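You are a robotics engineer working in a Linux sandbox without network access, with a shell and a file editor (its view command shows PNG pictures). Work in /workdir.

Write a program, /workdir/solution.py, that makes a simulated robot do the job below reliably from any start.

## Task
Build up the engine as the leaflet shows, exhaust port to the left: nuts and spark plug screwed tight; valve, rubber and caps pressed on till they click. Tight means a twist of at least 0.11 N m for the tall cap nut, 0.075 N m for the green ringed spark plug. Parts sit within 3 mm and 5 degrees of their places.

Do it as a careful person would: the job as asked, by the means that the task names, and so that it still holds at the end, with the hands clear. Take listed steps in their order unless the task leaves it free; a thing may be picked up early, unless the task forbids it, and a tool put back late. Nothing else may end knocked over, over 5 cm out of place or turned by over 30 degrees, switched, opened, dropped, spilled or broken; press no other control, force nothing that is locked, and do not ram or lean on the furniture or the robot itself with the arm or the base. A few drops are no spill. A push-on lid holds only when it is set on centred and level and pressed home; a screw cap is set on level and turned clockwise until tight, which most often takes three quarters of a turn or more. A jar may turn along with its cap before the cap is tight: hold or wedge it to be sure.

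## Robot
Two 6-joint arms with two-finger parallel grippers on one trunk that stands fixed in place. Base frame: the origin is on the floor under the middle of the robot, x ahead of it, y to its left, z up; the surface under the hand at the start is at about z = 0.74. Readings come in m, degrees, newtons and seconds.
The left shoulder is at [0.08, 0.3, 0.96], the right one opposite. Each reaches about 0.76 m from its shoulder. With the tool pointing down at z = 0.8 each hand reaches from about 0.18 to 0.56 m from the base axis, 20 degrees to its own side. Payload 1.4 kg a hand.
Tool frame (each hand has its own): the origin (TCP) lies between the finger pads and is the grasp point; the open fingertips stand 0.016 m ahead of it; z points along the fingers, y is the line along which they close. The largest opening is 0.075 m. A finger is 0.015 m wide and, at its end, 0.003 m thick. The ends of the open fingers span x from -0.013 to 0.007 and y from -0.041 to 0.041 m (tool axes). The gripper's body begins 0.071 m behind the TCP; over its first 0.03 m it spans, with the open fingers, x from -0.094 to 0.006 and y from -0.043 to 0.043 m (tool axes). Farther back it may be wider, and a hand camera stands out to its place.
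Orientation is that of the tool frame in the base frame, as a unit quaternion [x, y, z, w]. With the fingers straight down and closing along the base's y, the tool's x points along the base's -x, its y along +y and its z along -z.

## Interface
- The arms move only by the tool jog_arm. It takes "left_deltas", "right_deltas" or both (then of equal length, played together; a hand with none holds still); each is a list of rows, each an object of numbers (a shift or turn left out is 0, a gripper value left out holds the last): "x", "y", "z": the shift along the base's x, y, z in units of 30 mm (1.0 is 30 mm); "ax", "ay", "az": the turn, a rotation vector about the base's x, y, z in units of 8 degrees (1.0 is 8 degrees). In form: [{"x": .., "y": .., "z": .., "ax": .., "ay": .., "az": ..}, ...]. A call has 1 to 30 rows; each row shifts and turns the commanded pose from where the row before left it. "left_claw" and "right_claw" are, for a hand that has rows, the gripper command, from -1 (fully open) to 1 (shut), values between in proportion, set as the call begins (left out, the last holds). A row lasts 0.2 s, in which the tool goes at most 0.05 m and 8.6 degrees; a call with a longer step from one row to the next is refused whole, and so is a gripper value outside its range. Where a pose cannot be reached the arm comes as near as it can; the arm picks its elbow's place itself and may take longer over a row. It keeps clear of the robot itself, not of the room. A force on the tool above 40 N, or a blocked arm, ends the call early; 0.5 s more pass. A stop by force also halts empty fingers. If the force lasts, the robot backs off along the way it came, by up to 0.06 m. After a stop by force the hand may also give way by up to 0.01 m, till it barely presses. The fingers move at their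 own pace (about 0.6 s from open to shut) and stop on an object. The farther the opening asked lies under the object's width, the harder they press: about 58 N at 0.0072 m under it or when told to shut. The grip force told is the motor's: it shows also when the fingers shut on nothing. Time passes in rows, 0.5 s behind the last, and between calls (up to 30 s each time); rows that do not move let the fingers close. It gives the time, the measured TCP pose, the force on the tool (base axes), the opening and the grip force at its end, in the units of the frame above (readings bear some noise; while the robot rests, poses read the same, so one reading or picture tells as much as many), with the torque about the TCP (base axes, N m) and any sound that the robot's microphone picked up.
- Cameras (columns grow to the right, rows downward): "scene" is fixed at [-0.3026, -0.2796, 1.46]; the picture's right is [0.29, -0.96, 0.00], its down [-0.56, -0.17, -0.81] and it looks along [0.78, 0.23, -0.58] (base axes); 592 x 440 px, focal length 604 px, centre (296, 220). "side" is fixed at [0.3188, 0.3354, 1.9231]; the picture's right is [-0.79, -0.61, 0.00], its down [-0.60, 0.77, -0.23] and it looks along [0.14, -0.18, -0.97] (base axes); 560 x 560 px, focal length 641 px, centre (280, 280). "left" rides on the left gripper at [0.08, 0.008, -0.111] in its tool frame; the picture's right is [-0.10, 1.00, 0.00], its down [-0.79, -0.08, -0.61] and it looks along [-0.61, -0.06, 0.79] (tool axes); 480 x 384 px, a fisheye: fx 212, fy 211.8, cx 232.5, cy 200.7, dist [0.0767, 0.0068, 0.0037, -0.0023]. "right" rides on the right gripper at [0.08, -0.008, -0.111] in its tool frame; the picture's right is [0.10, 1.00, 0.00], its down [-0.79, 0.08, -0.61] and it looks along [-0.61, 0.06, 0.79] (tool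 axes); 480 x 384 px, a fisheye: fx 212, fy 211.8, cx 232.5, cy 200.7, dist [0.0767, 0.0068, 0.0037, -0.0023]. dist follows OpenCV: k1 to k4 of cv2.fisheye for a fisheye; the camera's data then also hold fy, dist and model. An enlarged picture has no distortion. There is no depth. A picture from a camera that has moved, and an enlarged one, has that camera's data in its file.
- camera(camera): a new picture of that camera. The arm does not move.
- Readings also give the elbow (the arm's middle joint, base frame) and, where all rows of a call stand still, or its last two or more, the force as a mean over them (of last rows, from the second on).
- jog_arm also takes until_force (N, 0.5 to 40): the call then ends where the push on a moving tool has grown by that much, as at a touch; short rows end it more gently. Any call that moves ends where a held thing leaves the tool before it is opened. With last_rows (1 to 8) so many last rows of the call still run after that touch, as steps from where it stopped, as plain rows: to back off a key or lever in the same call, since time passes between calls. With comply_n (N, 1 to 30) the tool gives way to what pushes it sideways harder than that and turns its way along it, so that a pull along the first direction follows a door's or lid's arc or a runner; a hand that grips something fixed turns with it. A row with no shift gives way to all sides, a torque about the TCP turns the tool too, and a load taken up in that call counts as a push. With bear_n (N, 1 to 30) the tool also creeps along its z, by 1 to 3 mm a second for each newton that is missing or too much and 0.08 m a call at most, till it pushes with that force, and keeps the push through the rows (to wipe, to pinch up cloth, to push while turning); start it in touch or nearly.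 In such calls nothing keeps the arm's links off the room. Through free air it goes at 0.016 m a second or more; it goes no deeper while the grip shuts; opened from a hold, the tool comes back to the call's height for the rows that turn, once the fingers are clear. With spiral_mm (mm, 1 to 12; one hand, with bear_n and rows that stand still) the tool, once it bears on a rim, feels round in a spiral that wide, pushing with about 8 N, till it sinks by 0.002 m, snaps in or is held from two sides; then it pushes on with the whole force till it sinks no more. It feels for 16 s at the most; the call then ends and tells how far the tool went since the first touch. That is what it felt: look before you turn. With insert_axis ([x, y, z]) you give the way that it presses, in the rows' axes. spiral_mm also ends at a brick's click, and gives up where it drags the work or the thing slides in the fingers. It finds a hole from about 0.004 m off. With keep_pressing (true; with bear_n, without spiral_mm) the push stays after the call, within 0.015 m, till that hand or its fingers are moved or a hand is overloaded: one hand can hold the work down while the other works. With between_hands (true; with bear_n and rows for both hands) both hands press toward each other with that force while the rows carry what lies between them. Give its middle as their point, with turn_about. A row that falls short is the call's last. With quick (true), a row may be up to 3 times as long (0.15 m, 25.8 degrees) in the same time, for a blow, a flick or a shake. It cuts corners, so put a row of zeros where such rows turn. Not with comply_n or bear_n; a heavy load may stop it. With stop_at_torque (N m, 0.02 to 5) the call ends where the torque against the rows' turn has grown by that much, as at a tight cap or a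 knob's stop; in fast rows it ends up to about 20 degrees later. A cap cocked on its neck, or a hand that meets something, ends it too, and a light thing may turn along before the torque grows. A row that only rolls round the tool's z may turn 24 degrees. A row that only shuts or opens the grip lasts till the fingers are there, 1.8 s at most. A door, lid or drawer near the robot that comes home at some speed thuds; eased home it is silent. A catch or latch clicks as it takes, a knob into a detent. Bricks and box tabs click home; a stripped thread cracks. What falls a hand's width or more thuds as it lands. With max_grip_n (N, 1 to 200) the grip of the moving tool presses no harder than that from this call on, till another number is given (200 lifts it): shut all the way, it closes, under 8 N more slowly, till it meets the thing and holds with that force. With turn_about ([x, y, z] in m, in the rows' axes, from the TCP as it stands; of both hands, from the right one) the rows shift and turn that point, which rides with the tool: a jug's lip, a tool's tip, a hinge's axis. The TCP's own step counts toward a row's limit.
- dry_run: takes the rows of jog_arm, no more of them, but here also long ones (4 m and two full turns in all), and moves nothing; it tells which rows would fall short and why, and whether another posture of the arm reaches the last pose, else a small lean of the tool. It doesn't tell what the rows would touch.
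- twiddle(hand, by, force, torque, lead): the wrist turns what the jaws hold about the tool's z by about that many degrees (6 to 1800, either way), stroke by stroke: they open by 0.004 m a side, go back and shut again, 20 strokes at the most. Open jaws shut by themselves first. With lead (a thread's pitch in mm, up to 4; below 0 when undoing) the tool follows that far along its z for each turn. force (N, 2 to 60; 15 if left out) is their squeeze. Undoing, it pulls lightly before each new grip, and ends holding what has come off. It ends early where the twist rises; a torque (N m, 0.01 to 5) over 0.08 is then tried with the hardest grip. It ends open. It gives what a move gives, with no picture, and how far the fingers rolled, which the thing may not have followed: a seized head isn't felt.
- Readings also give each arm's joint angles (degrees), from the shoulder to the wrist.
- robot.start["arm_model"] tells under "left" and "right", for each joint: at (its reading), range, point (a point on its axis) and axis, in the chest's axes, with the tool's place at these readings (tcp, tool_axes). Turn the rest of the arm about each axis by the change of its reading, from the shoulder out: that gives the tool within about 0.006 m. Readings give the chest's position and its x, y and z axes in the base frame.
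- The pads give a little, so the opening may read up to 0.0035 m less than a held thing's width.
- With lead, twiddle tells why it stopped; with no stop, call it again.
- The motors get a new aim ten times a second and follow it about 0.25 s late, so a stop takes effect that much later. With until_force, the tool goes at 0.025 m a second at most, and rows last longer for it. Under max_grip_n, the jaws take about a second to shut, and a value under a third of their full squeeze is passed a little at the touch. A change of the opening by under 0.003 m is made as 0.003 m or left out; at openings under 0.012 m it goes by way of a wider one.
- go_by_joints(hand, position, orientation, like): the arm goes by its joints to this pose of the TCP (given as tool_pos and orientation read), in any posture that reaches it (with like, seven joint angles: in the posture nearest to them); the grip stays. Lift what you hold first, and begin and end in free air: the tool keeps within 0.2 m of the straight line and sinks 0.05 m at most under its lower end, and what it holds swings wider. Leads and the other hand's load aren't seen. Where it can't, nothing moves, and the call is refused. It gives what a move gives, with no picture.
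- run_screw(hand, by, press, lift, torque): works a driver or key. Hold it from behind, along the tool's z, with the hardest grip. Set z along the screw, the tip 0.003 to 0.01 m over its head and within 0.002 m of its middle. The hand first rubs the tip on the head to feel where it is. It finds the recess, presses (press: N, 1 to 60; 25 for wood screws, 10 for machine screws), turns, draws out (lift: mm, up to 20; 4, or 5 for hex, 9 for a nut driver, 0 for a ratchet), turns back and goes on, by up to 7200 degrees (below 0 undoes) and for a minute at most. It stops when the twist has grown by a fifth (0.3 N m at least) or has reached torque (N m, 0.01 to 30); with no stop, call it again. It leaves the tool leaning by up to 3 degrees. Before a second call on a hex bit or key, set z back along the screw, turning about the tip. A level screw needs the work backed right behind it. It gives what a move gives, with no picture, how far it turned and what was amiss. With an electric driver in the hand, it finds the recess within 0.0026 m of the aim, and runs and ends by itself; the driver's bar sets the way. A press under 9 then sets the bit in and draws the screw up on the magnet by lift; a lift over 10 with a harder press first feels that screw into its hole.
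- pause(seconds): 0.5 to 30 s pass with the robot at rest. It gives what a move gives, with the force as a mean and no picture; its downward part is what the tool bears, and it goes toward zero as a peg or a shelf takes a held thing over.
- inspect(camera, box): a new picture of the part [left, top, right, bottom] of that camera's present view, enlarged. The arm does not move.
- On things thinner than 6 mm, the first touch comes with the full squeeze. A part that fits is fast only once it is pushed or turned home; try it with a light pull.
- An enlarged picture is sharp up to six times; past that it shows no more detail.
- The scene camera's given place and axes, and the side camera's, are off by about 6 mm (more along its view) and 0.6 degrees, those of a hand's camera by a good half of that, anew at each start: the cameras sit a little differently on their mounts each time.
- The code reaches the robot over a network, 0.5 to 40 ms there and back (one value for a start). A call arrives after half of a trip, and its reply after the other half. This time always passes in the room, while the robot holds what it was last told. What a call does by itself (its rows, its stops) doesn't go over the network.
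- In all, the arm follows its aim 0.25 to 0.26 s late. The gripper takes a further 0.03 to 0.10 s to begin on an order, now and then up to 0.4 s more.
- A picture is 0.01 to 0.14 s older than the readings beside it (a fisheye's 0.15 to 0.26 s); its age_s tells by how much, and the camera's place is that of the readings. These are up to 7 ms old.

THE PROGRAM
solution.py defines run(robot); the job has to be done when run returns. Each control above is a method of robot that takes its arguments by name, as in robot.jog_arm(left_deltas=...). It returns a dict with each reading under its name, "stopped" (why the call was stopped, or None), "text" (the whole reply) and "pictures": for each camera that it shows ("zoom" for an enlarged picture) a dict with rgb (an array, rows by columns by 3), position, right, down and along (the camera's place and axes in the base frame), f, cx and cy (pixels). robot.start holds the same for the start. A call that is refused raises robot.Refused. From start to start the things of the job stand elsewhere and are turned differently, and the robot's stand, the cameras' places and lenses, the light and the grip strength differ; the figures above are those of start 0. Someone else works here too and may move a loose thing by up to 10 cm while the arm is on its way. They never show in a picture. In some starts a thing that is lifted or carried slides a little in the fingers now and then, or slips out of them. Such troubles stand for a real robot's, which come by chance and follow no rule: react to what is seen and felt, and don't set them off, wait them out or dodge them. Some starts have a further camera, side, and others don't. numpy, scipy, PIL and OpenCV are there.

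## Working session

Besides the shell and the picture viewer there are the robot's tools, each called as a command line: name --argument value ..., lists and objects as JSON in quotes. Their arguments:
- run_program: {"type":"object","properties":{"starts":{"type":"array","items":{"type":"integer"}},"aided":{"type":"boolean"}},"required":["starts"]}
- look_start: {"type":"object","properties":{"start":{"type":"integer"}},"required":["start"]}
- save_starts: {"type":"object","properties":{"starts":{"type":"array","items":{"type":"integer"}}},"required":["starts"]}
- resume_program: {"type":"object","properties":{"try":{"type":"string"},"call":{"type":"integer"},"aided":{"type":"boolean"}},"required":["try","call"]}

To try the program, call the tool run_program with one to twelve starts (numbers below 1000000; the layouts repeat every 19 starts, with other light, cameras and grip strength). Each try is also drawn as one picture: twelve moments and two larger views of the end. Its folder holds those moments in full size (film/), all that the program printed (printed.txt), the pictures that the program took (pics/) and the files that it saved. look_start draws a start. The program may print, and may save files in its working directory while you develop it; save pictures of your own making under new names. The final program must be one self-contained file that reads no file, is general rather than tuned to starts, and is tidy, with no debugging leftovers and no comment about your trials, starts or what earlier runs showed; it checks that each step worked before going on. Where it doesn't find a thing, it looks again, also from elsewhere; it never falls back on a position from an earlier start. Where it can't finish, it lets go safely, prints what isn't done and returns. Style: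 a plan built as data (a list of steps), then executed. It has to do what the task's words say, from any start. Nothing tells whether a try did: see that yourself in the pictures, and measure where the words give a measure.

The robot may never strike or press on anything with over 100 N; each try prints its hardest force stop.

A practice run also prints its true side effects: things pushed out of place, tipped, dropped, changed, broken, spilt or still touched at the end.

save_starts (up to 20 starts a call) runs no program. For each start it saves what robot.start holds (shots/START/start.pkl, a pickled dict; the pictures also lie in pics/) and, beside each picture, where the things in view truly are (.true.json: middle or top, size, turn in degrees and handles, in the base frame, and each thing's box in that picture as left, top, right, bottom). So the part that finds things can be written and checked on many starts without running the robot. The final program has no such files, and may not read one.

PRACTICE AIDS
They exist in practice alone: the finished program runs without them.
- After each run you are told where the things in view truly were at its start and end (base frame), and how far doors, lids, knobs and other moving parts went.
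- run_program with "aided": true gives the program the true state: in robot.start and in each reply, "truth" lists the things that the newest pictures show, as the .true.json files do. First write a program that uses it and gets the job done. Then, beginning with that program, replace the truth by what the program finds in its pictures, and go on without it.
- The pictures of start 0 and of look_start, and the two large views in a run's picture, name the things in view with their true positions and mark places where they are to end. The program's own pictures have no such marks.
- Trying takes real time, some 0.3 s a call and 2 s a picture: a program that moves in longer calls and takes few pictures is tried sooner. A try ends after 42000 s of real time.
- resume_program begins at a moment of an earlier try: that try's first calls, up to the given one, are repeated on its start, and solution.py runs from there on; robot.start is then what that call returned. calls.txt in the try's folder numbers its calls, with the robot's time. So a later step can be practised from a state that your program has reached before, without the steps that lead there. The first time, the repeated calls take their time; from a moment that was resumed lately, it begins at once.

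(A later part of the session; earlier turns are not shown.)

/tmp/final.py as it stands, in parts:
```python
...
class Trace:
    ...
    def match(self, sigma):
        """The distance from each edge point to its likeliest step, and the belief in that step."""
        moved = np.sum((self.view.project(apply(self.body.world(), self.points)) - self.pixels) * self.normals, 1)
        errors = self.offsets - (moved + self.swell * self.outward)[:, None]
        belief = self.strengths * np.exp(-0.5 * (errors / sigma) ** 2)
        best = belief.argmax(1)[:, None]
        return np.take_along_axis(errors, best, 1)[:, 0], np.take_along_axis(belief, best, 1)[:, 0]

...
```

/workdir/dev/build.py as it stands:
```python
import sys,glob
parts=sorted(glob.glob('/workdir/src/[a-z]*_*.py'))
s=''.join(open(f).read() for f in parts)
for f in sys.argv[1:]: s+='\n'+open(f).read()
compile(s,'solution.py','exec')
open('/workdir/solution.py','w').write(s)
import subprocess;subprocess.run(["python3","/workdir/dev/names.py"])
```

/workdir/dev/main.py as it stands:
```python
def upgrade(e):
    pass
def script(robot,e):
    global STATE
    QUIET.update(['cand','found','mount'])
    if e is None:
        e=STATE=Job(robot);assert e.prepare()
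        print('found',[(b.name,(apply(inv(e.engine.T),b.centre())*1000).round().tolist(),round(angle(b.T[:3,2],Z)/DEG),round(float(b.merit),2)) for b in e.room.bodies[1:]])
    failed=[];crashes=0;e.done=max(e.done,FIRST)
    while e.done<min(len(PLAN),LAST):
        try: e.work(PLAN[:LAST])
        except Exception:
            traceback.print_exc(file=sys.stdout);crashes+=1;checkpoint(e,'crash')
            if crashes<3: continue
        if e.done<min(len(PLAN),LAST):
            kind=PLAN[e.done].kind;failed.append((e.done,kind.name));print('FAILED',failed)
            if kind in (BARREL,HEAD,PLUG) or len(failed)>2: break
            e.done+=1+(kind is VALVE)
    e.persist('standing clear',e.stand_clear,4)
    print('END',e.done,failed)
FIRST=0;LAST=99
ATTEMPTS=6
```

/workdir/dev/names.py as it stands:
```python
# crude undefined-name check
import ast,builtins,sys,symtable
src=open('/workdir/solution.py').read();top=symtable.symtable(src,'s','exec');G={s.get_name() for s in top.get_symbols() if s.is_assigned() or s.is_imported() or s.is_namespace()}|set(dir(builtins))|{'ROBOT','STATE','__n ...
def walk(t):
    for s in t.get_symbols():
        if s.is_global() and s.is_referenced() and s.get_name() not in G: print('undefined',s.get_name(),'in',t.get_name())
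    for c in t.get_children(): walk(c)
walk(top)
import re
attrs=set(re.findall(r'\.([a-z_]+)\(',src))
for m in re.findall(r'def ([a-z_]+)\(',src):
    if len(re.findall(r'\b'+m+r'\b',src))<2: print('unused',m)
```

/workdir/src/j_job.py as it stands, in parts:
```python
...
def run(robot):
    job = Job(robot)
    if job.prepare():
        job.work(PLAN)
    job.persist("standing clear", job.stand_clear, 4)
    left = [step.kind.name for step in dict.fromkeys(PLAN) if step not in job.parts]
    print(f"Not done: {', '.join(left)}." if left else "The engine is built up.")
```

```bash
cd /workdir; rm -rf runs/084_start*/pics runs/085_start*/pics; cp -r src bak/src_086; cd dev; python3 build.py harness.py main.py; df -h /workdir | tail -1
```

```text
undefined SNAP in restore
unused __getattr__
unused pack
/dev/vda        252G   18G   64G  22% /
```

run_program --starts '[125,126,128,129,131,134,136,137,139,140,141,142]'

```text
start 125: the program ran to its end; ended at 3599 s after 2282 calls; force stops 0; side effects: none; picture: runs/086_start125/film.png
truly, at the start (base frame, m): base gasket middle [0.545, 0.182, 0.755], turned -135.0 degrees; copper head gasket middle [0.631, 0.266, 0.755], turned -135.0 degrees; finned barrel middle [0.638, 0.054, 0.777], turned 82.0 degrees; cylinder head middle [0.807, 0.23, 0.756], turned -84.0 degrees; hollow dowel middle [0.443, 0.21, 0.748], turned -46.0 degrees; hollow dowel middle [0.26, -0.03, 0.756], turned -85.0 degrees; thick washer middle [0.412, 0.118, 0.756], turned -135.0 degrees; thick washer middle [0.377, 0.083, 0.756], turned -135.0 degrees; thick washer middle [0.342, 0.047, 0.756], turned -135.0 degrees; thick washer middle [0.306, 0.012, 0.756], turned -135.0 degrees; tall cap nut middle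 [0.461, 0.061, 0.754], turned 119.0 degrees; tall cap nut middle [0.354, 0.139, 0.747], turned -13.0 degrees; tall cap nut middle [0.374, -0.022, 0.754], turned -112.0 degrees; tall cap nut middle [0.23, -0.099, 0.747], turned 80.0 degrees; green ringed spark plug middle [0.29, -0.294, 0.791], turned -121.0 degrees; plug cap middle [0.276, -0.196, 0.75], turned -126.0 degrees
truly, at the end (base frame, m): base gasket middle [0.495, -0.057, 0.833], turned -136.0 degrees; copper head gasket middle [0.495, -0.056, 0.898], turned -135.0 degrees; finned barrel middle [0.502, -0.049, 0.86], turned -135.0 degrees; cylinder head middle [0.496, -0.057, 0.915], turned -135.0 degrees; hollow dowel middle [0.495, -0.015, 0.835], turned -92.0 degrees; hollow dowel middle [0.495, -0.098, 0.835], turned -148.0 degrees; thick washer middle [0.536, -0.056, 0.912], turned -74.0 degrees; thick washer middle [0.454, -0.057, 0.912], turned -37.0 degrees; thick washer middle [0.495, -0.097, 0.912], turned -38.0 degrees; thick washer middle [0.495, -0.015, 0.912], turned 154.0 degrees; tall cap nut middle [0.495, -0.016, 0.926], turned 77.0 degrees; tall cap nut middle [0.536, -0.057, 0.926], turned -20.0 degrees; tall cap nut middle [0.495, -0.098, 0.926], turned 125.0 degrees; tall cap nut middle [0.454, -0.057, 0.926], turned 133.0 degrees; green ringed spark plug middle [0.496, -0.057, 0.934], turned -150.0 degrees; plug cap middle [0.496, -0.057, 0.962], turned -115.0 degrees
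CK call 2278 t 3590 cpu 367 done 23 plug cap
END 23 []

start 126: the program ran to its end; ended at 3717 s after 2468 calls; force stops 0; side effects: none; picture: runs/086_start126/film.png
truly, at the start (base frame, m): base gasket middle [0.228, 0.459, 0.755], turned -92.0 degrees; copper head gasket middle [0.232, 0.579, 0.755], turned -92.0 degrees; finned barrel middle [0.387, 0.444, 0.777], turned -144.0 degrees; cylinder head middle [0.406, 0.645, 0.756], turned -53.0 degrees; hollow dowel middle [0.526, 0.463, 0.748], turned -106.0 degrees; hollow dowel middle [0.301, 0.166, 0.748], turned -42.0 degrees; thick washer middle [0.208, 0.325, 0.756], turned -90.0 degrees; thick washer middle [0.208, 0.275, 0.756], turned -90.0 degrees; thick washer middle [0.208, 0.225, 0.756], turned -90.0 degrees; thick washer middle [0.208, 0.175, 0.756], turned -90.0 degrees; tall cap nut middle [0.309, 0.323, 0.75], turned 44.0 degrees; tall cap nut middle [0.301, 0.264, 0.747], turned -36.0 degrees; tall cap nut middle [0.25, 0.225, 0.761], turned -90.0 degrees; tall cap nut middle [0.195, 0.059, 0.747], turned -110.0 degrees; green ringed spark plug middle [0.619, 0.011, 0.75], turned 100.0 degrees; plug cap middle [0.234, 0.003, 0.75], turned 139.0 degrees
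truly, at the end (base frame, m): base gasket middle [0.39, 0.26, 0.833], turned -92.0 degrees; copper head gasket middle [0.389, 0.26, 0.898], turned -90.0 degrees; finned barrel middle [0.39, 0.27, 0.86], turned -90.0 degrees; cylinder head middle [0.39, 0.259, 0.915], turned -90.0 degrees; hollow dowel middle [0.419, 0.231, 0.835], turned -77.0 degrees; thick washer middle [0.419, 0.289, 0.912], turned -40.0 degrees; thick washer middle [0.361, 0.231, 0.912], turned -125.0 degrees; thick washer middle [0.361, 0.29, 0.912], turned 171.0 degrees; thick washer middle [0.419, 0.231, 0.912], turned 160.0 degrees; tall cap nut middle [0.361, 0.289, 0.926], turned 86.0 degrees; tall cap nut middle [0.419, 0.289, 0.926], turned 85.0 degrees; tall cap nut middle [0.419, 0.231, 0.926], turned -46.0 degrees; tall cap nut middle [0.361, 0.231, 0.926], turned 86.0 degrees; green ringed spark plug middle [0.39, 0.259, 0.934], turned 122.0 degrees; plug cap middle [0.39, 0.259, 0.962], turned 155.0 degrees; reed valve middle [0.39, 0.174, 0.824], turned 90.0 degrees
CK call 2465 t 3711 cpu 480 done 23 plug cap
END 23 []

start 128: the program ran to its end; ended at 3704 s after 2343 calls; force stops 0; side effects: none; picture: runs/086_start128/film.png
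truly, at the start (base frame, m): base gasket middle [0.521, 0.106, 0.755], turned -141.0 degrees; copper head gasket middle [0.615, 0.182, 0.755], turned -141.0 degrees; finned barrel middle [0.652, 0.009, 0.777], turned -103.0 degrees; cylinder head middle [0.77, 0.098, 0.756], turned 45.0 degrees; hollow dowel middle [0.677, 0.29, 0.748], turned -165.0 degrees; hollow dowel middle [0.547, -0.214, 0.748], turned 101.0 degrees; thick washer middle [0.382, 0.042, 0.756], turned -138.0 degrees; thick washer middle [0.345, 0.008, 0.756], turned -138.0 degrees; thick washer middle [0.308, -0.025, 0.756], turned -138.0 degrees; thick washer middle [0.27, -0.059, 0.756], turned -138.0 degrees; tall cap nut middle [0.583, -0.11, 0.753], turned -104.0 degrees; tall cap nut middle [0.416, -0.053, 0.746], turned -73.0 degrees; tall cap nut middle [0.39, -0.111, 0.75], turned 50.0 degrees; tall cap nut middle [0.314, -0.115, 0.754], turned 26.0 degrees; green ringed spark plug middle [0.395, -0.451, 0.749], turned -180.0 degrees; plug cap middle [0.465, -0.337, 0.75], turned -145.0 degrees
truly, at the end (base frame, m): base gasket middle [0.494, -0.128, 0.833], turned -135.0 degrees; copper head gasket middle [0.495, -0.126, 0.898], turned -135.0 degrees; finned barrel middle [0.502, -0.12, 0.86], turned -135.0 degrees; cylinder head middle [0.496, -0.127, 0.915], turned 45.0 degrees; hollow dowel middle [0.495, -0.086, 0.835], turned 129.0 degrees; hollow dowel middle [0.495, -0.168, 0.835], turned 81.0 degrees; thick washer middle [0.536, -0.127, 0.912], turned -51.0 degrees; thick washer middle [0.495, -0.086, 0.912], turned -47.0 degrees; thick washer middle [0.495, -0.168, 0.912], turned 149.0 degrees; thick washer middle [0.454, -0.127, 0.912], turned 156.0 degrees;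 tall cap nut middle [0.536, -0.127, 0.926], turned 37.0 degrees; tall cap nut middle [0.495, -0.086, 0.926], turned -146.0 degrees; tall cap nut middle [0.495, -0.168, 0.926], turned 92.0 degrees; tall cap nut middle [0.454, -0.127, 0.926], turned 50.0 degrees; green ringed spark plug middle [0.496, -0.127, 0.934], turned -136.0 degrees; plug cap middle [0.496, -0.127, 0.962], turned 134.0 degrees
CK call 2340 t 3697 cpu 436 done 23 plug cap
END 23 []

start 129: the program ran to its end; ended at 3663 s after 2288 calls; force stops 0; side effects: none; picture: runs/086_start129/film.png
truly, at the start (base frame, m): base gasket middle [0.488, 0.161, 0.755], turned -136.0 degrees; copper head gasket middle [0.574, 0.244, 0.755], turned -136.0 degrees; finned barrel middle [0.596, 0.02, 0.777], turned 38.0 degrees; cylinder head middle [0.733, 0.165, 0.756], turned -20.0 degrees; hollow dowel middle [0.533, 0.07, 0.748], turned 50.0 degrees; hollow dowel middle [0.395, 0.058, 0.756], turned -108.0 degrees; thick washer middle [0.377, 0.083, 0.756], turned -135.0 degrees; thick washer middle [0.342, 0.047, 0.756], turned -135.0 degrees; thick washer middle [0.306, 0.012, 0.756], turned -135.0 degrees; thick washer middle [0.271, -0.023, 0.756], turned -135.0 degrees; tall cap nut middle [0.479, 0.054, 0.747], turned 40.0 degrees; tall cap nut middle [0.398, -0.002, 0.754], turned 63.0 degrees; tall cap nut middle [0.336, -0.018, 0.761], turned -135.0 degrees; tall cap nut middle [0.186, -0.09, 0.747], turned -40.0 degrees; green ringed spark plug middle [0.319, -0.358, 0.75], turned 125.0 degrees; plug cap middle [0.466, -0.219, 0.75], turned -110.0 degrees
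truly, at the end (base frame, m): base gasket middle [0.459, -0.092, 0.833], turned -135.0 degrees; copper head gasket middle [0.459, -0.092, 0.898], turned -135.0 degrees; finned barrel middle [0.467, -0.085, 0.86], turned -136.0 degrees; cylinder head middle [0.46, -0.092, 0.915], turned -135.0 degrees; hollow dowel middle [0.459, -0.051, 0.835], turned 42.0 degrees; hollow dowel middle [0.459, -0.133, 0.835], turned -73.0 degrees; thick washer middle [0.501, -0.092, 0.912], turned -62.0 degrees; thick washer middle [0.418, -0.092, 0.912], turned -61.0 degrees; thick washer middle [0.46, -0.133, 0.912], turned 158.0 degrees; thick washer middle [0.46, -0.051, 0.912], turned 155.0 degrees; tall cap nut middle [0.419, -0.092, 0.926], turned 7.0 degrees; tall cap nut middle [0.46, -0.133, 0.926], turned 102.0 degrees; tall cap nut middle [0.46, -0.051, 0.926], turned -151.0 degrees; tall cap nut middle [0.501, -0.092, 0.926], turned 130.0 degrees; green ringed spark plug middle [0.46, -0.092, 0.934], turned -136.0 degrees; plug cap middle [0.46, -0.092, 0.962], turned -90.0 degrees
CK call 2285 t 3654 cpu 541 done 23 plug cap
END 23 []

start 131: the program ran to its end; ended at 3730 s after 2382 calls; force stops 0; side effects: none; picture: runs/086_start131/film.png
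truly, at the start (base frame, m): base gasket middle [0.564, 0.176, 0.755], turned -132.0 degrees; copper head gasket middle [0.644, 0.265, 0.755], turned -132.0 degrees; finned barrel middle [0.657, 0.091, 0.777], turned -158.0 degrees; cylinder head middle [0.774, 0.239, 0.756], turned -49.0 degrees; hollow dowel middle [0.401, -0.021, 0.748], turned -176.0 degrees; hollow dowel middle [0.527, 0.095, 0.748], turned -114.0 degrees; thick washer middle [0.412, 0.118, 0.756], turned -135.0 degrees; thick washer middle [0.377, 0.083, 0.756], turned -135.0 degrees; thick washer middle [0.342, 0.047, 0.756], turned -135.0 degrees; thick washer middle [0.306, 0.012, 0.756], turned -135.0 degrees; tall cap nut middle [0.477, 0.206, 0.747], turned -99.0 degrees; tall cap nut middle [0.348, 0.102, 0.751], turned 20.0 degrees; tall cap nut middle [0.312, 0.087, 0.747], turned 65.0 degrees; tall cap nut middle [0.372, -0.077, 0.752], turned 137.0 degrees; green ringed spark plug middle [0.467, -0.225, 0.749], turned -10.0 degrees; plug cap middle [0.204, -0.087, 0.75], turned -151.0 degrees
truly, at the end (base frame, m): base gasket middle [0.494, -0.057, 0.833], turned 135.0 degrees; copper head gasket middle [0.496, -0.057, 0.898], turned -135.0 degrees; finned barrel middle [0.502, -0.049, 0.86], turned -135.0 degrees; cylinder head middle [0.494, -0.056, 0.915], turned -135.0 degrees; hollow dowel middle [0.495, -0.098, 0.835], turned -110.0 degrees; hollow dowel middle [0.495, -0.016, 0.835], turned -124.0 degrees; thick washer middle [0.536, -0.057, 0.912], turned -71.0 degrees; thick washer middle [0.455, -0.056, 0.912], turned -69.0 degrees; thick washer middle [0.495, -0.097, 0.912], turned -65.0 degrees; thick washer middle [0.495, -0.015, 0.912], turned -53.0 degrees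; tall cap nut middle [0.536, -0.057, 0.926], turned 91.0 degrees; tall cap nut middle [0.495, -0.016, 0.926], turned 75.0 degrees; tall cap nut middle [0.454, -0.057, 0.926], turned 55.0 degrees; tall cap nut middle [0.495, -0.098, 0.926], turned -175.0 degrees; green ringed spark plug middle [0.494, -0.056, 0.934], turned -136.0 degrees; plug cap middle [0.494, -0.056, 0.962], turned -131.0 degrees
CK call 2379 t 3721 cpu 452 done 23 plug cap
END 23 []

start 134: the program ran to its end; ended at 3574 s after 2283 calls; force stops 0; side effects: none; picture: runs/086_start134/film.png
truly, at the start (base frame, m): base gasket middle [0.28, 0.121, 0.755], turned -85.0 degrees; copper head gasket middle [0.269, 0.241, 0.755], turned -85.0 degrees; finned barrel middle [0.415, 0.088, 0.777], turned -66.0 degrees; cylinder head middle [0.431, 0.293, 0.756], turned -84.0 degrees; hollow dowel middle [0.527, -0.141, 0.748], turned -106.0 degrees; hollow dowel middle [0.515, -0.236, 0.748], turned 165.0 degrees; thick washer middle [0.2, -0.032, 0.756], turned -92.0 degrees; thick washer middle [0.199, -0.082, 0.756], turned -92.0 degrees; thick washer middle [0.197, -0.132, 0.756], turned -92.0 degrees; thick washer middle [0.196, -0.182, 0.756], turned -92.0 degrees; tall cap nut middle [0.31, 0.04, 0.747], turned -117.0 degrees; tall cap nut middle [0.268, -0.111, 0.754], turned 87.0 degrees; tall cap nut middle [0.33, -0.179, 0.753], turned 160.0 degrees; tall cap nut middle [0.238, -0.184, 0.761], turned -92.0 degrees; green ringed spark plug middle [0.359, -0.291, 0.751], turned -48.0 degrees; plug cap middle [0.526, -0.278, 0.75], turned -17.0 degrees
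truly, at the end (base frame, m): base gasket middle [0.39, -0.091, 0.833], turned -180.0 degrees; copper head gasket middle [0.39, -0.09, 0.898], turned 90.0 degrees; finned barrel middle [0.39, -0.08, 0.86], turned -90.0 degrees; cylinder head middle [0.39, -0.089, 0.915], turned -91.0 degrees; hollow dowel middle [0.419, -0.119, 0.835], turned -103.0 degrees; hollow dowel middle [0.361, -0.061, 0.835], turned -152.0 degrees; thick washer middle [0.419, -0.119, 0.912], turned 46.0 degrees; thick washer middle [0.362, -0.061, 0.912], turned -177.0 degrees; thick washer middle [0.42, -0.061, 0.912], turned 15.0 degrees; thick washer middle [0.361, -0.118, 0.912], turned 49.0 degrees; tall cap nut middle [0.361, -0.119, 0.926], turned 147.0 degrees; tall cap nut middle [0.419, -0.119, 0.926], turned 55.0 degrees; tall cap nut middle [0.419, -0.061, 0.926], turned 126.0 degrees; tall cap nut middle [0.361, -0.061, 0.926], turned -30.0 degrees; green ringed spark plug middle [0.39, -0.089, 0.934], turned -135.0 degrees; plug cap middle [0.39, -0.089, 0.962], turned -179.0 degrees
CK call 2280 t 3565 cpu 393 done 23 plug cap
END 23 []

start 136: the program ran to its end; ended at 3638 s after 2250 calls; force stops 0; side effects: none; picture: runs/086_start136/film.png
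truly, at the start (base frame, m): base gasket middle [0.545, 0.183, 0.755], turned -135.0 degrees; copper head gasket middle [0.629, 0.268, 0.755], turned -135.0 degrees; finned barrel middle [0.611, 0.067, 0.777], turned 57.0 degrees; cylinder head middle [0.796, 0.238, 0.756], turned 16.0 degrees; hollow dowel middle [0.53, 0.286, 0.748], turned -59.0 degrees; hollow dowel middle [0.425, -0.334, 0.748], turned -166.0 degrees; thick washer middle [0.412, 0.118, 0.756], turned -135.0 degrees; thick washer middle [0.377, 0.083, 0.756], turned -135.0 degrees; thick washer middle [0.342, 0.047, 0.756], turned -135.0 degrees; thick washer middle [0.306, 0.012, 0.756], turned -135.0 degrees; tall cap nut middle [0.476, 0.084, 0.754], turned 12.0 degrees; tall cap nut middle [0.377, 0.161, 0.747], turned -179.0 degrees; tall cap nut middle [0.371, 0.018, 0.761], turned -135.0 degrees; tall cap nut middle [0.294, 0.071, 0.747], turned 97.0 degrees; green ringed spark plug middle [0.469, -0.172, 0.756], turned -149.0 degrees; plug cap middle [0.373, -0.232, 0.75], turned 113.0 degrees
truly, at the end (base frame, m): base gasket middle [0.495, -0.056, 0.833], turned -135.0 degrees; copper head gasket middle [0.495, -0.056, 0.898], turned -135.0 degrees; finned barrel middle [0.502, -0.049, 0.86], turned -135.0 degrees; cylinder head middle [0.496, -0.056, 0.915], turned 45.0 degrees; hollow dowel middle [0.495, -0.016, 0.835], turned -94.0 degrees; thick washer middle [0.535, -0.057, 0.912], turned -68.0 degrees; thick washer middle [0.454, -0.056, 0.912], turned -75.0 degrees; thick washer middle [0.496, -0.097, 0.912], turned -63.0 degrees; thick washer middle [0.495, -0.015, 0.912], turned 148.0 degrees; tall cap nut middle [0.495, -0.016, 0.926], turned 70.0 degrees; tall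 cap nut middle [0.536, -0.057, 0.926], turned 52.0 degrees; tall cap nut middle [0.495, -0.098, 0.926], turned -150.0 degrees; tall cap nut middle [0.454, -0.057, 0.926], turned 54.0 degrees; green ringed spark plug middle [0.496, -0.056, 0.934], turned -136.0 degrees; plug cap middle [0.496, -0.056, 0.962], turned -89.0 degrees; reed valve middle [0.434, -0.117, 0.824], turned 45.0 degrees
CK call 2247 t 3628 cpu 421 done 23 plug cap
END 23 []

start 137: the program ran to its end; ended at 3453 s after 2178 calls; force stops 0; side effects: none; picture: runs/086_start137/film.png
truly, at the start (base frame, m): base gasket middle [0.569, 0.177, 0.755], turned -125.0 degrees; copper head gasket middle [0.637, 0.275, 0.755], turned -125.0 degrees; finned barrel middle [0.659, -0.001, 0.777], turned -9.0 degrees; cylinder head middle [0.751, 0.141, 0.756], turned -94.0 degrees; hollow dowel middle [0.561, 0.042, 0.748], turned -7.0 degrees; hollow dowel middle [0.341, 0.056, 0.748], turned 175.0 degrees; thick washer middle [0.448, 0.083, 0.756], turned -135.0 degrees; thick washer middle [0.412, 0.047, 0.756], turned -135.0 degrees; thick washer middle [0.377, 0.012, 0.756], turned -135.0 degrees; thick washer middle [0.342, -0.023, 0.756], turned -135.0 degrees; tall cap nut middle [0.433, 0.14, 0.747], turned 21.0 degrees; tall cap nut middle [0.442, 0.018, 0.761], turned -135.0 degrees; tall cap nut middle [0.421, -0.037, 0.754], turned -42.0 degrees; tall cap nut middle [0.373, -0.082, 0.754], turned -158.0 degrees; green ringed spark plug middle [0.326, -0.17, 0.75], turned 35.0 degrees; plug cap middle [0.509, -0.366, 0.75], turned -61.0 degrees
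truly, at the end (base frame, m): base gasket middle [0.53, -0.092, 0.833], turned -134.0 degrees; copper head gasket middle [0.53, -0.091, 0.898], turned -135.0 degrees; finned barrel middle [0.538, -0.085, 0.86], turned -135.0 degrees; cylinder head middle [0.531, -0.092, 0.915], turned -135.0 degrees; hollow dowel middle [0.53, -0.133, 0.835], turned 25.0 degrees; hollow dowel middle [0.53, -0.051, 0.835], turned -151.0 degrees; thick washer middle [0.571, -0.092, 0.912], turned -65.0 degrees; thick washer middle [0.489, -0.092, 0.912], turned -47.0 degrees; thick washer middle [0.53, -0.132, 0.912], turned -58.0 degrees; thick washer middle [0.53, -0.05, 0.912], turned -46.0 degrees; tall cap nut middle [0.571, -0.092, 0.926], turned 124.0 degrees; tall cap nut middle [0.489, -0.092, 0.926], turned -157.0 degrees; tall cap nut middle [0.53, -0.133, 0.926], turned 72.0 degrees; tall cap nut middle [0.53, -0.051, 0.926], turned 132.0 degrees; green ringed spark plug middle [0.531, -0.092, 0.934], turned 150.0 degrees; plug cap middle [0.531, -0.092, 0.962], turned -162.0 degrees
CK call 2175 t 3445 cpu 322 done 23 plug cap
END 23 []

start 139: the program ran to its end; ended at 3333 s after 2083 calls; force stops 2, the hardest at 43 N; side effects: none; picture: runs/086_start139/film.png
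truly, at the start (base frame, m): base gasket middle [0.515, 0.145, 0.755], turned -140.0 degrees; copper head gasket middle [0.606, 0.223, 0.755], turned -140.0 degrees; finned barrel middle [0.597, -0.013, 0.777], turned 123.0 degrees; cylinder head middle [0.759, 0.074, 0.756], turned -122.0 degrees; thick washer middle [0.412, 0.047, 0.756], turned -135.0 degrees; thick washer middle [0.377, 0.012, 0.756], turned -135.0 degrees; thick washer middle [0.342, -0.023, 0.756], turned -135.0 degrees; thick washer middle [0.306, -0.059, 0.756], turned -135.0 degrees; tall cap nut middle [0.442, 0.018, 0.761], turned -135.0 degrees; tall cap nut middle [0.407, -0.018, 0.761], turned -135.0 degrees; tall cap nut middle [0.371, -0.053, 0.761], turned -135.0 degrees; tall cap nut middle [0.287, -0.153, 0.747], turned 59.0 degrees; green ringed spark plug middle [0.266, -0.195, 0.75], turned 88.0 degrees; plug cap middle [0.522, -0.4, 0.75], turned -20.0 degrees; reed valve middle [0.553, -0.252, 0.762], turned -102.0 degrees; inlet rubber middle [0.468, -0.33, 0.755], turned 23.0 degrees
truly, at the end (base frame, m): base gasket middle [0.495, -0.127, 0.833], turned -135.0 degrees; copper head gasket middle [0.495, -0.126, 0.898], turned -135.0 degrees; finned barrel middle [0.503, -0.12, 0.86], turned -135.0 degrees; cylinder head middle [0.495, -0.128, 0.915], turned -135.0 degrees; thick washer middle [0.536, -0.127, 0.912], turned -59.0 degrees; thick washer middle [0.454, -0.128, 0.912], turned -67.0 degrees; thick washer middle [0.495, -0.169, 0.912], turned -79.0 degrees; thick washer middle [0.495, -0.086, 0.912], turned 140.0 degrees; tall cap nut middle [0.536, -0.127, 0.926], turned -124.0 degrees; tall cap nut middle [0.495, -0.086, 0.926], turned -148.0 degrees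; tall cap nut middle [0.495, -0.168, 0.926], turned -170.0 degrees; tall cap nut middle [0.454, -0.127, 0.926], turned 125.0 degrees; green ringed spark plug middle [0.495, -0.128, 0.934], turned -136.0 degrees; plug cap middle [0.495, -0.128, 0.962], turned -161.0 degrees; reed valve middle [0.434, -0.188, 0.824], turned -135.0 degrees; inlet rubber middle [0.434, -0.188, 0.851], turned 72.0 degrees
CK call 2079 t 3323 cpu 337 done 23 plug cap
END 23 []

start 140: the program ran to its end; ended at 3513 s after 2267 calls; force stops 0; side effects: none; picture: runs/086_start140/film.png
truly, at the start (base frame, m): base gasket middle [0.51, 0.216, 0.755], turned -130.0 degrees; copper head gasket middle [0.587, 0.308, 0.755], turned -130.0 degrees; finned barrel middle [0.619, 0.046, 0.777], turned -25.0 degrees; cylinder head middle [0.718, 0.178, 0.756], turned -17.0 degrees; hollow dowel middle [0.503, 0.104, 0.756], turned -8.0 degrees; hollow dowel middle [0.462, 0.028, 0.748], turned -111.0 degrees; thick washer middle [0.412, 0.118, 0.756], turned -135.0 degrees; thick washer middle [0.377, 0.083, 0.756], turned -135.0 degrees; thick washer middle [0.342, 0.047, 0.756], turned -135.0 degrees; thick washer middle [0.306, 0.012, 0.756], turned -135.0 degrees; tall cap nut middle [0.554, 0.142, 0.747], turned 17.0 degrees; tall cap nut middle [0.361, 0.144, 0.747], turned 163.0 degrees; tall cap nut middle [0.382, -0.013, 0.754], turned 96.0 degrees; tall cap nut middle [0.344, -0.076, 0.747], turned 162.0 degrees; green ringed spark plug middle [0.629, -0.266, 0.75], turned -47.0 degrees; plug cap middle [0.246, -0.113, 0.75], turned -67.0 degrees
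truly, at the end (base frame, m): base gasket middle [0.494, -0.057, 0.833], turned -135.0 degrees; copper head gasket middle [0.495, -0.056, 0.898], turned -135.0 degrees; finned barrel middle [0.503, -0.049, 0.86], turned -135.0 degrees; cylinder head middle [0.495, -0.056, 0.915], turned 45.0 degrees; hollow dowel middle [0.495, -0.016, 0.835], turned -16.0 degrees; hollow dowel middle [0.495, -0.098, 0.835], turned -55.0 degrees; thick washer middle [0.536, -0.056, 0.912], turned -62.0 degrees; thick washer middle [0.454, -0.056, 0.912], turned -56.0 degrees; thick washer middle [0.495, -0.097, 0.912], turned -60.0 degrees; thick washer middle [0.495, -0.016, 0.912], turned 166.0 degrees; tall cap nut middle [0.454, -0.057, 0.926], turned 47.0 degrees; tall cap nut middle [0.495, -0.016, 0.926], turned 72.0 degrees; tall cap nut middle [0.495, -0.098, 0.926], turned 130.0 degrees; tall cap nut middle [0.536, -0.057, 0.926], turned -107.0 degrees; green ringed spark plug middle [0.495, -0.056, 0.934], turned -136.0 degrees; plug cap middle [0.495, -0.056, 0.962], turned -163.0 degrees
CK call 2263 t 3503 cpu 466 done 23 plug cap
END 23 []

start 141: the program ran to its end; ended at 3835 s after 2618 calls; force stops 0; side effects: none; picture: runs/086_start141/film.png
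truly, at the start (base frame, m): base gasket middle [0.35, 0.105, 0.755], turned -90.0 degrees; copper head gasket middle [0.35, 0.225, 0.755], turned -90.0 degrees; finned barrel middle [0.497, 0.145, 0.777], turned -171.0 degrees; cylinder head middle [0.499, 0.273, 0.756], turned 177.0 degrees; hollow dowel middle [0.404, 0.351, 0.748], turned -37.0 degrees; hollow dowel middle [0.309, -0.278, 0.748], turned -175.0 degrees; thick washer middle [0.308, -0.025, 0.756], turned -90.0 degrees; thick washer middle [0.308, -0.075, 0.756], turned -90.0 degrees; thick washer middle [0.308, -0.125, 0.756], turned -90.0 degrees; thick washer middle [0.308, -0.175, 0.756], turned -90.0 degrees; tall cap nut middle [0.375, 0.021, 0.754], turned 75.0 degrees; tall cap nut middle [0.383, -0.041, 0.754], turned 119.0 degrees; tall cap nut middle [0.399, -0.147, 0.746], turned 152.0 degrees; tall cap nut middle [0.277, -0.209, 0.746], turned -179.0 degrees; green ringed spark plug middle [0.396, -0.234, 0.749], turned 178.0 degrees; plug cap middle [0.372, -0.317, 0.75], turned -109.0 degrees
truly, at the end (base frame, m): base gasket middle [0.489, -0.09, 0.833], turned -90.0 degrees; copper head gasket middle [0.489, -0.09, 0.898], turned 0.0 degrees; finned barrel middle [0.49, -0.079, 0.86], turned -90.0 degrees; cylinder head middle [0.49, -0.089, 0.915], turned -90.0 degrees; hollow dowel middle [0.461, -0.061, 0.835], turned -89.0 degrees; thick washer middle [0.518, -0.06, 0.912], turned -86.0 degrees; thick washer middle [0.46, -0.119, 0.912], turned -65.0 degrees; thick washer middle [0.519, -0.118, 0.912], turned -79.0 degrees; thick washer middle [0.46, -0.061, 0.912], turned 43.0 degrees; tall cap nut middle [0.461, -0.061, 0.926], turned 139.0 degrees; tall cap nut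 middle [0.519, -0.119, 0.926], turned -26.0 degrees; tall cap nut middle [0.519, -0.061, 0.926], turned -116.0 degrees; tall cap nut middle [0.461, -0.119, 0.926], turned 49.0 degrees; green ringed spark plug middle [0.49, -0.089, 0.934], turned -60.0 degrees; plug cap middle [0.49, -0.089, 0.962], turned -159.0 degrees; reed valve middle [0.49, -0.176, 0.824], turned -90.0 degrees
CK call 2615 t 3828 cpu 445 done 23 plug cap
END 23 []

start 142: the program ran to its end; ended at 3408 s after 2235 calls; force stops 0; side effects: none; picture: runs/086_start142/film.png
truly, at the start (base frame, m): base gasket middle [0.32, 0.125, 0.755], turned -105.0 degrees; copper head gasket middle [0.351, 0.241, 0.755], turned -105.0 degrees; finned barrel middle [0.511, 0.103, 0.777], turned 93.0 degrees; cylinder head middle [0.511, 0.3, 0.756], turned -16.0 degrees; hollow dowel middle [0.662, 0.052, 0.748], turned -68.0 degrees; hollow dowel middle [0.408, -0.37, 0.748], turned -119.0 degrees; thick washer middle [0.308, -0.025, 0.756], turned -90.0 degrees; thick washer middle [0.308, -0.075, 0.756], turned -90.0 degrees; thick washer middle [0.308, -0.125, 0.756], turned -90.0 degrees; thick washer middle [0.308, -0.175, 0.756], turned -90.0 degrees; tall cap nut middle [0.392, -0.057, 0.752], turned 65.0 degrees; tall cap nut middle [0.405, -0.104, 0.747], turned -170.0 degrees; tall cap nut middle [0.35, -0.125, 0.761], turned -90.0 degrees; tall cap nut middle [0.293, -0.274, 0.747], turned -171.0 degrees; green ringed spark plug middle [0.586, -0.253, 0.75], turned -114.0 degrees; plug cap middle [0.474, -0.322, 0.75], turned -133.0 degrees
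truly, at the end (base frame, m): base gasket middle [0.49, -0.09, 0.833], turned 89.0 degrees; copper head gasket middle [0.489, -0.089, 0.898], turned -90.0 degrees; finned barrel middle [0.49, -0.079, 0.86], turned -90.0 degrees; cylinder head middle [0.49, -0.09, 0.915], turned -90.0 degrees; hollow dowel middle [0.519, -0.119, 0.835], turned -41.0 degrees; thick washer middle [0.46, -0.119, 0.912], turned -12.0 degrees; thick washer middle [0.52, -0.061, 0.912], turned -60.0 degrees; thick washer middle [0.519, -0.118, 0.912], turned -70.0 degrees; thick washer middle [0.461, -0.061, 0.912], turned 41.0 degrees; tall cap nut middle [0.461, -0.119, 0.926], turned -66.0 degrees; tall cap nut middle [0.519, -0.061, 0.926], turned -170.0 degrees; tall cap nut middle [0.519, -0.119, 0.926], turned -87.0 degrees; tall cap nut middle [0.461, -0.061, 0.926], turned 134.0 degrees; green ringed spark plug middle [0.49, -0.09, 0.934], turned -107.0 degrees; plug cap middle [0.49, -0.09, 0.962], turned -88.0 degrees; reed valve middle [0.49, -0.176, 0.824], turned 90.0 degrees
CK call 2232 t 3401 cpu 403 done 23 plug cap
END 23 []
```

```bash
cd /workdir; cd runs; for d in 086_start*; do echo "$d:"; grep -A1 -v '^[0-9]\|^CK\|^found\|^ \|^END' $d/log.txt | grep -v '^--' | cut -c1-190 | paste - - | sed 's/\tCK call \([0-9]*\).*/ @\1/'; done; grep -h "stopped=[^N]" 086_start*/replies.txt | cut -c1-200
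```

```text
086_start125:
head gasket: the left arm was stopped: stopped in row 6 (left hand): the held thing left the tool; the commanded pose is now the measured one @776
head: the fingers have missed the head @809
head: the fingers have missed the head @833
086_start126:
washer: the fingers have missed the washer @858
nut: the nut does not go on @1450
nut: the nut does not go on @1594
086_start128:
086_start129:
barrel: the right arm was stopped: stopped in row 8 (right hand): the held thing left the tool; the commanded pose is now the measured one @576
nut: the fingers have missed the nut @1522
086_start131:
nut: the right arm was stopped: stopped in row 20 (right hand): the held thing left the tool; the commanded pose is now the measured one @1816
086_start134:
base gasket: the right arm was stopped: stopped in row 6 (right hand): the held thing left the tool; the commanded pose is now the measured one @450
086_start136:
barrel: the right arm did not get through @578
086_start137:
086_start139:
oil cap: the fingers have missed the oil cap @130
086_start140:
086_start141:
head: the left arm did not get through @772
head: the left arm cannot reach @784
head: the left arm was stopped: stopped in row 23 (left hand): the arm was blocked; the commanded pose is now the measured one @787
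nut: the nut does not go on @1231
nut: the nut does not go on @1380
nut: the right arm was stopped: stopped in row 20 (right hand): the held thing left the tool; the commanded pose is now the measured one @2298
086_start142:
washer: the fingers have missed the washer @948
773 jog_arm {'left_deltas': 6} stopped=stopped in row 6 (left hand): the held thing left the tool; the commanded pose is now the measured one | t: 876.4 / left joints allow a turn about the tool's z o
831 jog_arm {'left_deltas': 7, 'left_claw': 1.0, 'max_grip_n': 20} stopped=stopped in row 3 (left hand): the held thing left the tool; the commanded pose is now the measured one | t: 957.8 / left join
854 jog_arm {'left_deltas': 7, 'left_claw': 1.0, 'max_grip_n': 20} stopped=stopped in row 1 (left hand): the held thing left the tool; the commanded pose is now the measured one | t: 991.1 / left join
2273 jog_arm {'right_deltas': 20} stopped=stopped in row 12 (right hand): the arm was blocked; the commanded pose is now the measured one | t: 3584.2 / right joints allow a turn about the tool's z of:
2438 jog_arm {'left_deltas': 18} stopped=stopped in row 8 (left hand): the arm was blocked; the commanded pose is now the measured one | t: 3675.5 / left hand out of reach, approached as far as the ar
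2440 jog_arm {'left_deltas': 22} stopped=stopped in row 8 (left hand): the arm was blocked; the commanded pose is now the measured one | t: 3678.7 / left hand out of reach, approached as far as the ar
164 jog_arm {'right_deltas': 14} stopped=stopped in row 9 (right hand): the arm was blocked (hand on something outside); the commanded pose is now the measured one | t: 205.3 / right joints allow a tu
576 jog_arm {'right_deltas': 10} stopped=stopped in row 8 (right hand): the held thing left the tool; the commanded pose is now the measured one | t: 691.6 / right joints allow a turn about the tool's
1816 jog_arm {'right_deltas': 20, 'right_claw': 1.0, 'max_grip_n': 22} stopped=stopped in row 20 (right hand): the held thing left the tool; the commanded pose is now the measured one | t: 2734.2 / ri
450 jog_arm {'right_deltas': 8} stopped=stopped in row 6 (right hand): the held thing left the tool; the commanded pose is now the measured one | t: 519.9 / right joints allow a turn about the tool's 
2135 jog_arm {'right_deltas': 22} stopped=stopped in row 11 (right hand): the arm was blocked; the commanded pose is now the measured one | t: 3395.0 / right joints allow a turn about the tool's z of:
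2137 jog_arm {'right_deltas': 28} stopped=stopped in row 11 (right hand): the arm was blocked; the commanded pose is now the measured one | t: 3398.4 / right joints allow a turn about the tool's z of:
2172 jog_arm {'right_deltas': 18} stopped=stopped in row 10 (right hand): the arm was blocked (hand on something outside); the commanded pose is now the measured one | t: 3442.9 / right joints allow a
122 jog_arm {'right_deltas': 3} stopped=stopped in row 2 (right hand): the force on the tool passed its limit at 42 N (the readings are from after the stop); the commanded pose is now the measured one
125 jog_arm {'right_deltas': 3} stopped=stopped in row 3 (right hand): the force on the tool passed its limit at 43 N (the readings are from after the stop); the commanded pose is now the measured one
2072 jog_arm {'right_deltas': 22} stopped=stopped in row 11 (right hand): the arm was blocked; the commanded pose is now the measured one | t: 3314.2 / right joints allow a turn about the tool's z of:
2074 jog_arm {'right_deltas': 26} stopped=stopped in row 11 (right hand): the arm was blocked; the commanded pose is now the measured one | t: 3317.5 / right hand out of reach, approached as far as th
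2258 jog_arm {'right_deltas': 22} stopped=stopped in row 12 (right hand): the arm was blocked; the commanded pose is now the measured one | t: 3497.9 / right joints allow a turn about the tool's z of:
787 jog_arm {'left_deltas': 23} stopped=stopped in row 23 (left hand): the arm was blocked; the commanded pose is now the measured one | t: 938.5 / left joints allow a turn about the tool's z of: [0.0
2298 jog_arm {'right_deltas': 20, 'right_claw': 1.0, 'max_grip_n': 22} stopped=stopped in row 20 (right hand): the held thing left the tool; the commanded pose is now the measured one | t: 3250.4 / ri
2574 jog_arm {'right_deltas': 20} stopped=stopped in row 12 (right hand): the arm was blocked; the commanded pose is now the measured one | t: 3777.4 / right joints allow a turn about the tool's z of:
2576 jog_arm {'right_deltas': 24} stopped=stopped in row 12 (right hand): the arm was blocked; the commanded pose is now the measured one | t: 3780.9 / right joints allow a turn about the tool's z of:
2612 jog_arm {'right_deltas': 18} stopped=stopped in row 12 (right hand): the arm was blocked (hand on something outside); the commanded pose is now the measured one | t: 3825.9 / right joints allow a
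```

```bash
cd /workdir/runs; python3 - <<'E'
import glob,re,collections
h=collections.defaultdict(list)
for f in sorted(glob.glob('086_start*/log.txt')):
    c=0;run=[];last=0
    for l in open(f):
        if re.match(r'\d+ standing',l): c+=1
        m=re.match(r'(\d+) locate washer \[([^\]]*)\]',l)
        if m: run.append(max(map(float,m[2].split())))
        m=re.match(r'CK call (\d+) .* done (\d+) (.*)',l)
        if m:
            if c>1: h[m[3]].append((f[9:12],c-1))
            if int(m[2]) in (14,16,18,20): h['recheck'].append(run)
            c=0;run=[]
for k,v in h.items(): print(k,v)
E
```

```text
rubber [('125', 1), ('128', 2)]
recheck [[0.88], [0.93], [0.9], [0.83], [0.87], [0.95], [0.96], [0.89], [0.83], [0.7], [0.72], [0.8], [0.88], [0.9], [0.85], [0.88], [0.97], [0.77], [0.92], [0.87], [0.84], [0.8], [0.92], [0.83], [0.93, 0.86], [0.86], [0.83], [0.85], [0.93], [0.81], [0.88], [0.86], [0.87], [0.91], [0.88], [0.82], [0.89], [0.86], [0.87], [0.84], [0.94], [0.77], [0.87], [0.85], [0.99], [0.85], [0.93], [0.84]]
plug cap [('126', 1), ('128', 1), ('137', 2), ('141', 2), ('142', 1)]
oil cap [('128', 1), ('129', 1), ('131', 1), ('137', 2), ('139', 1), ('140', 1)]
valve [('128', 2), ('142', 2)]
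washer [('136', 1)]
base gasket [('142', 1)]
```

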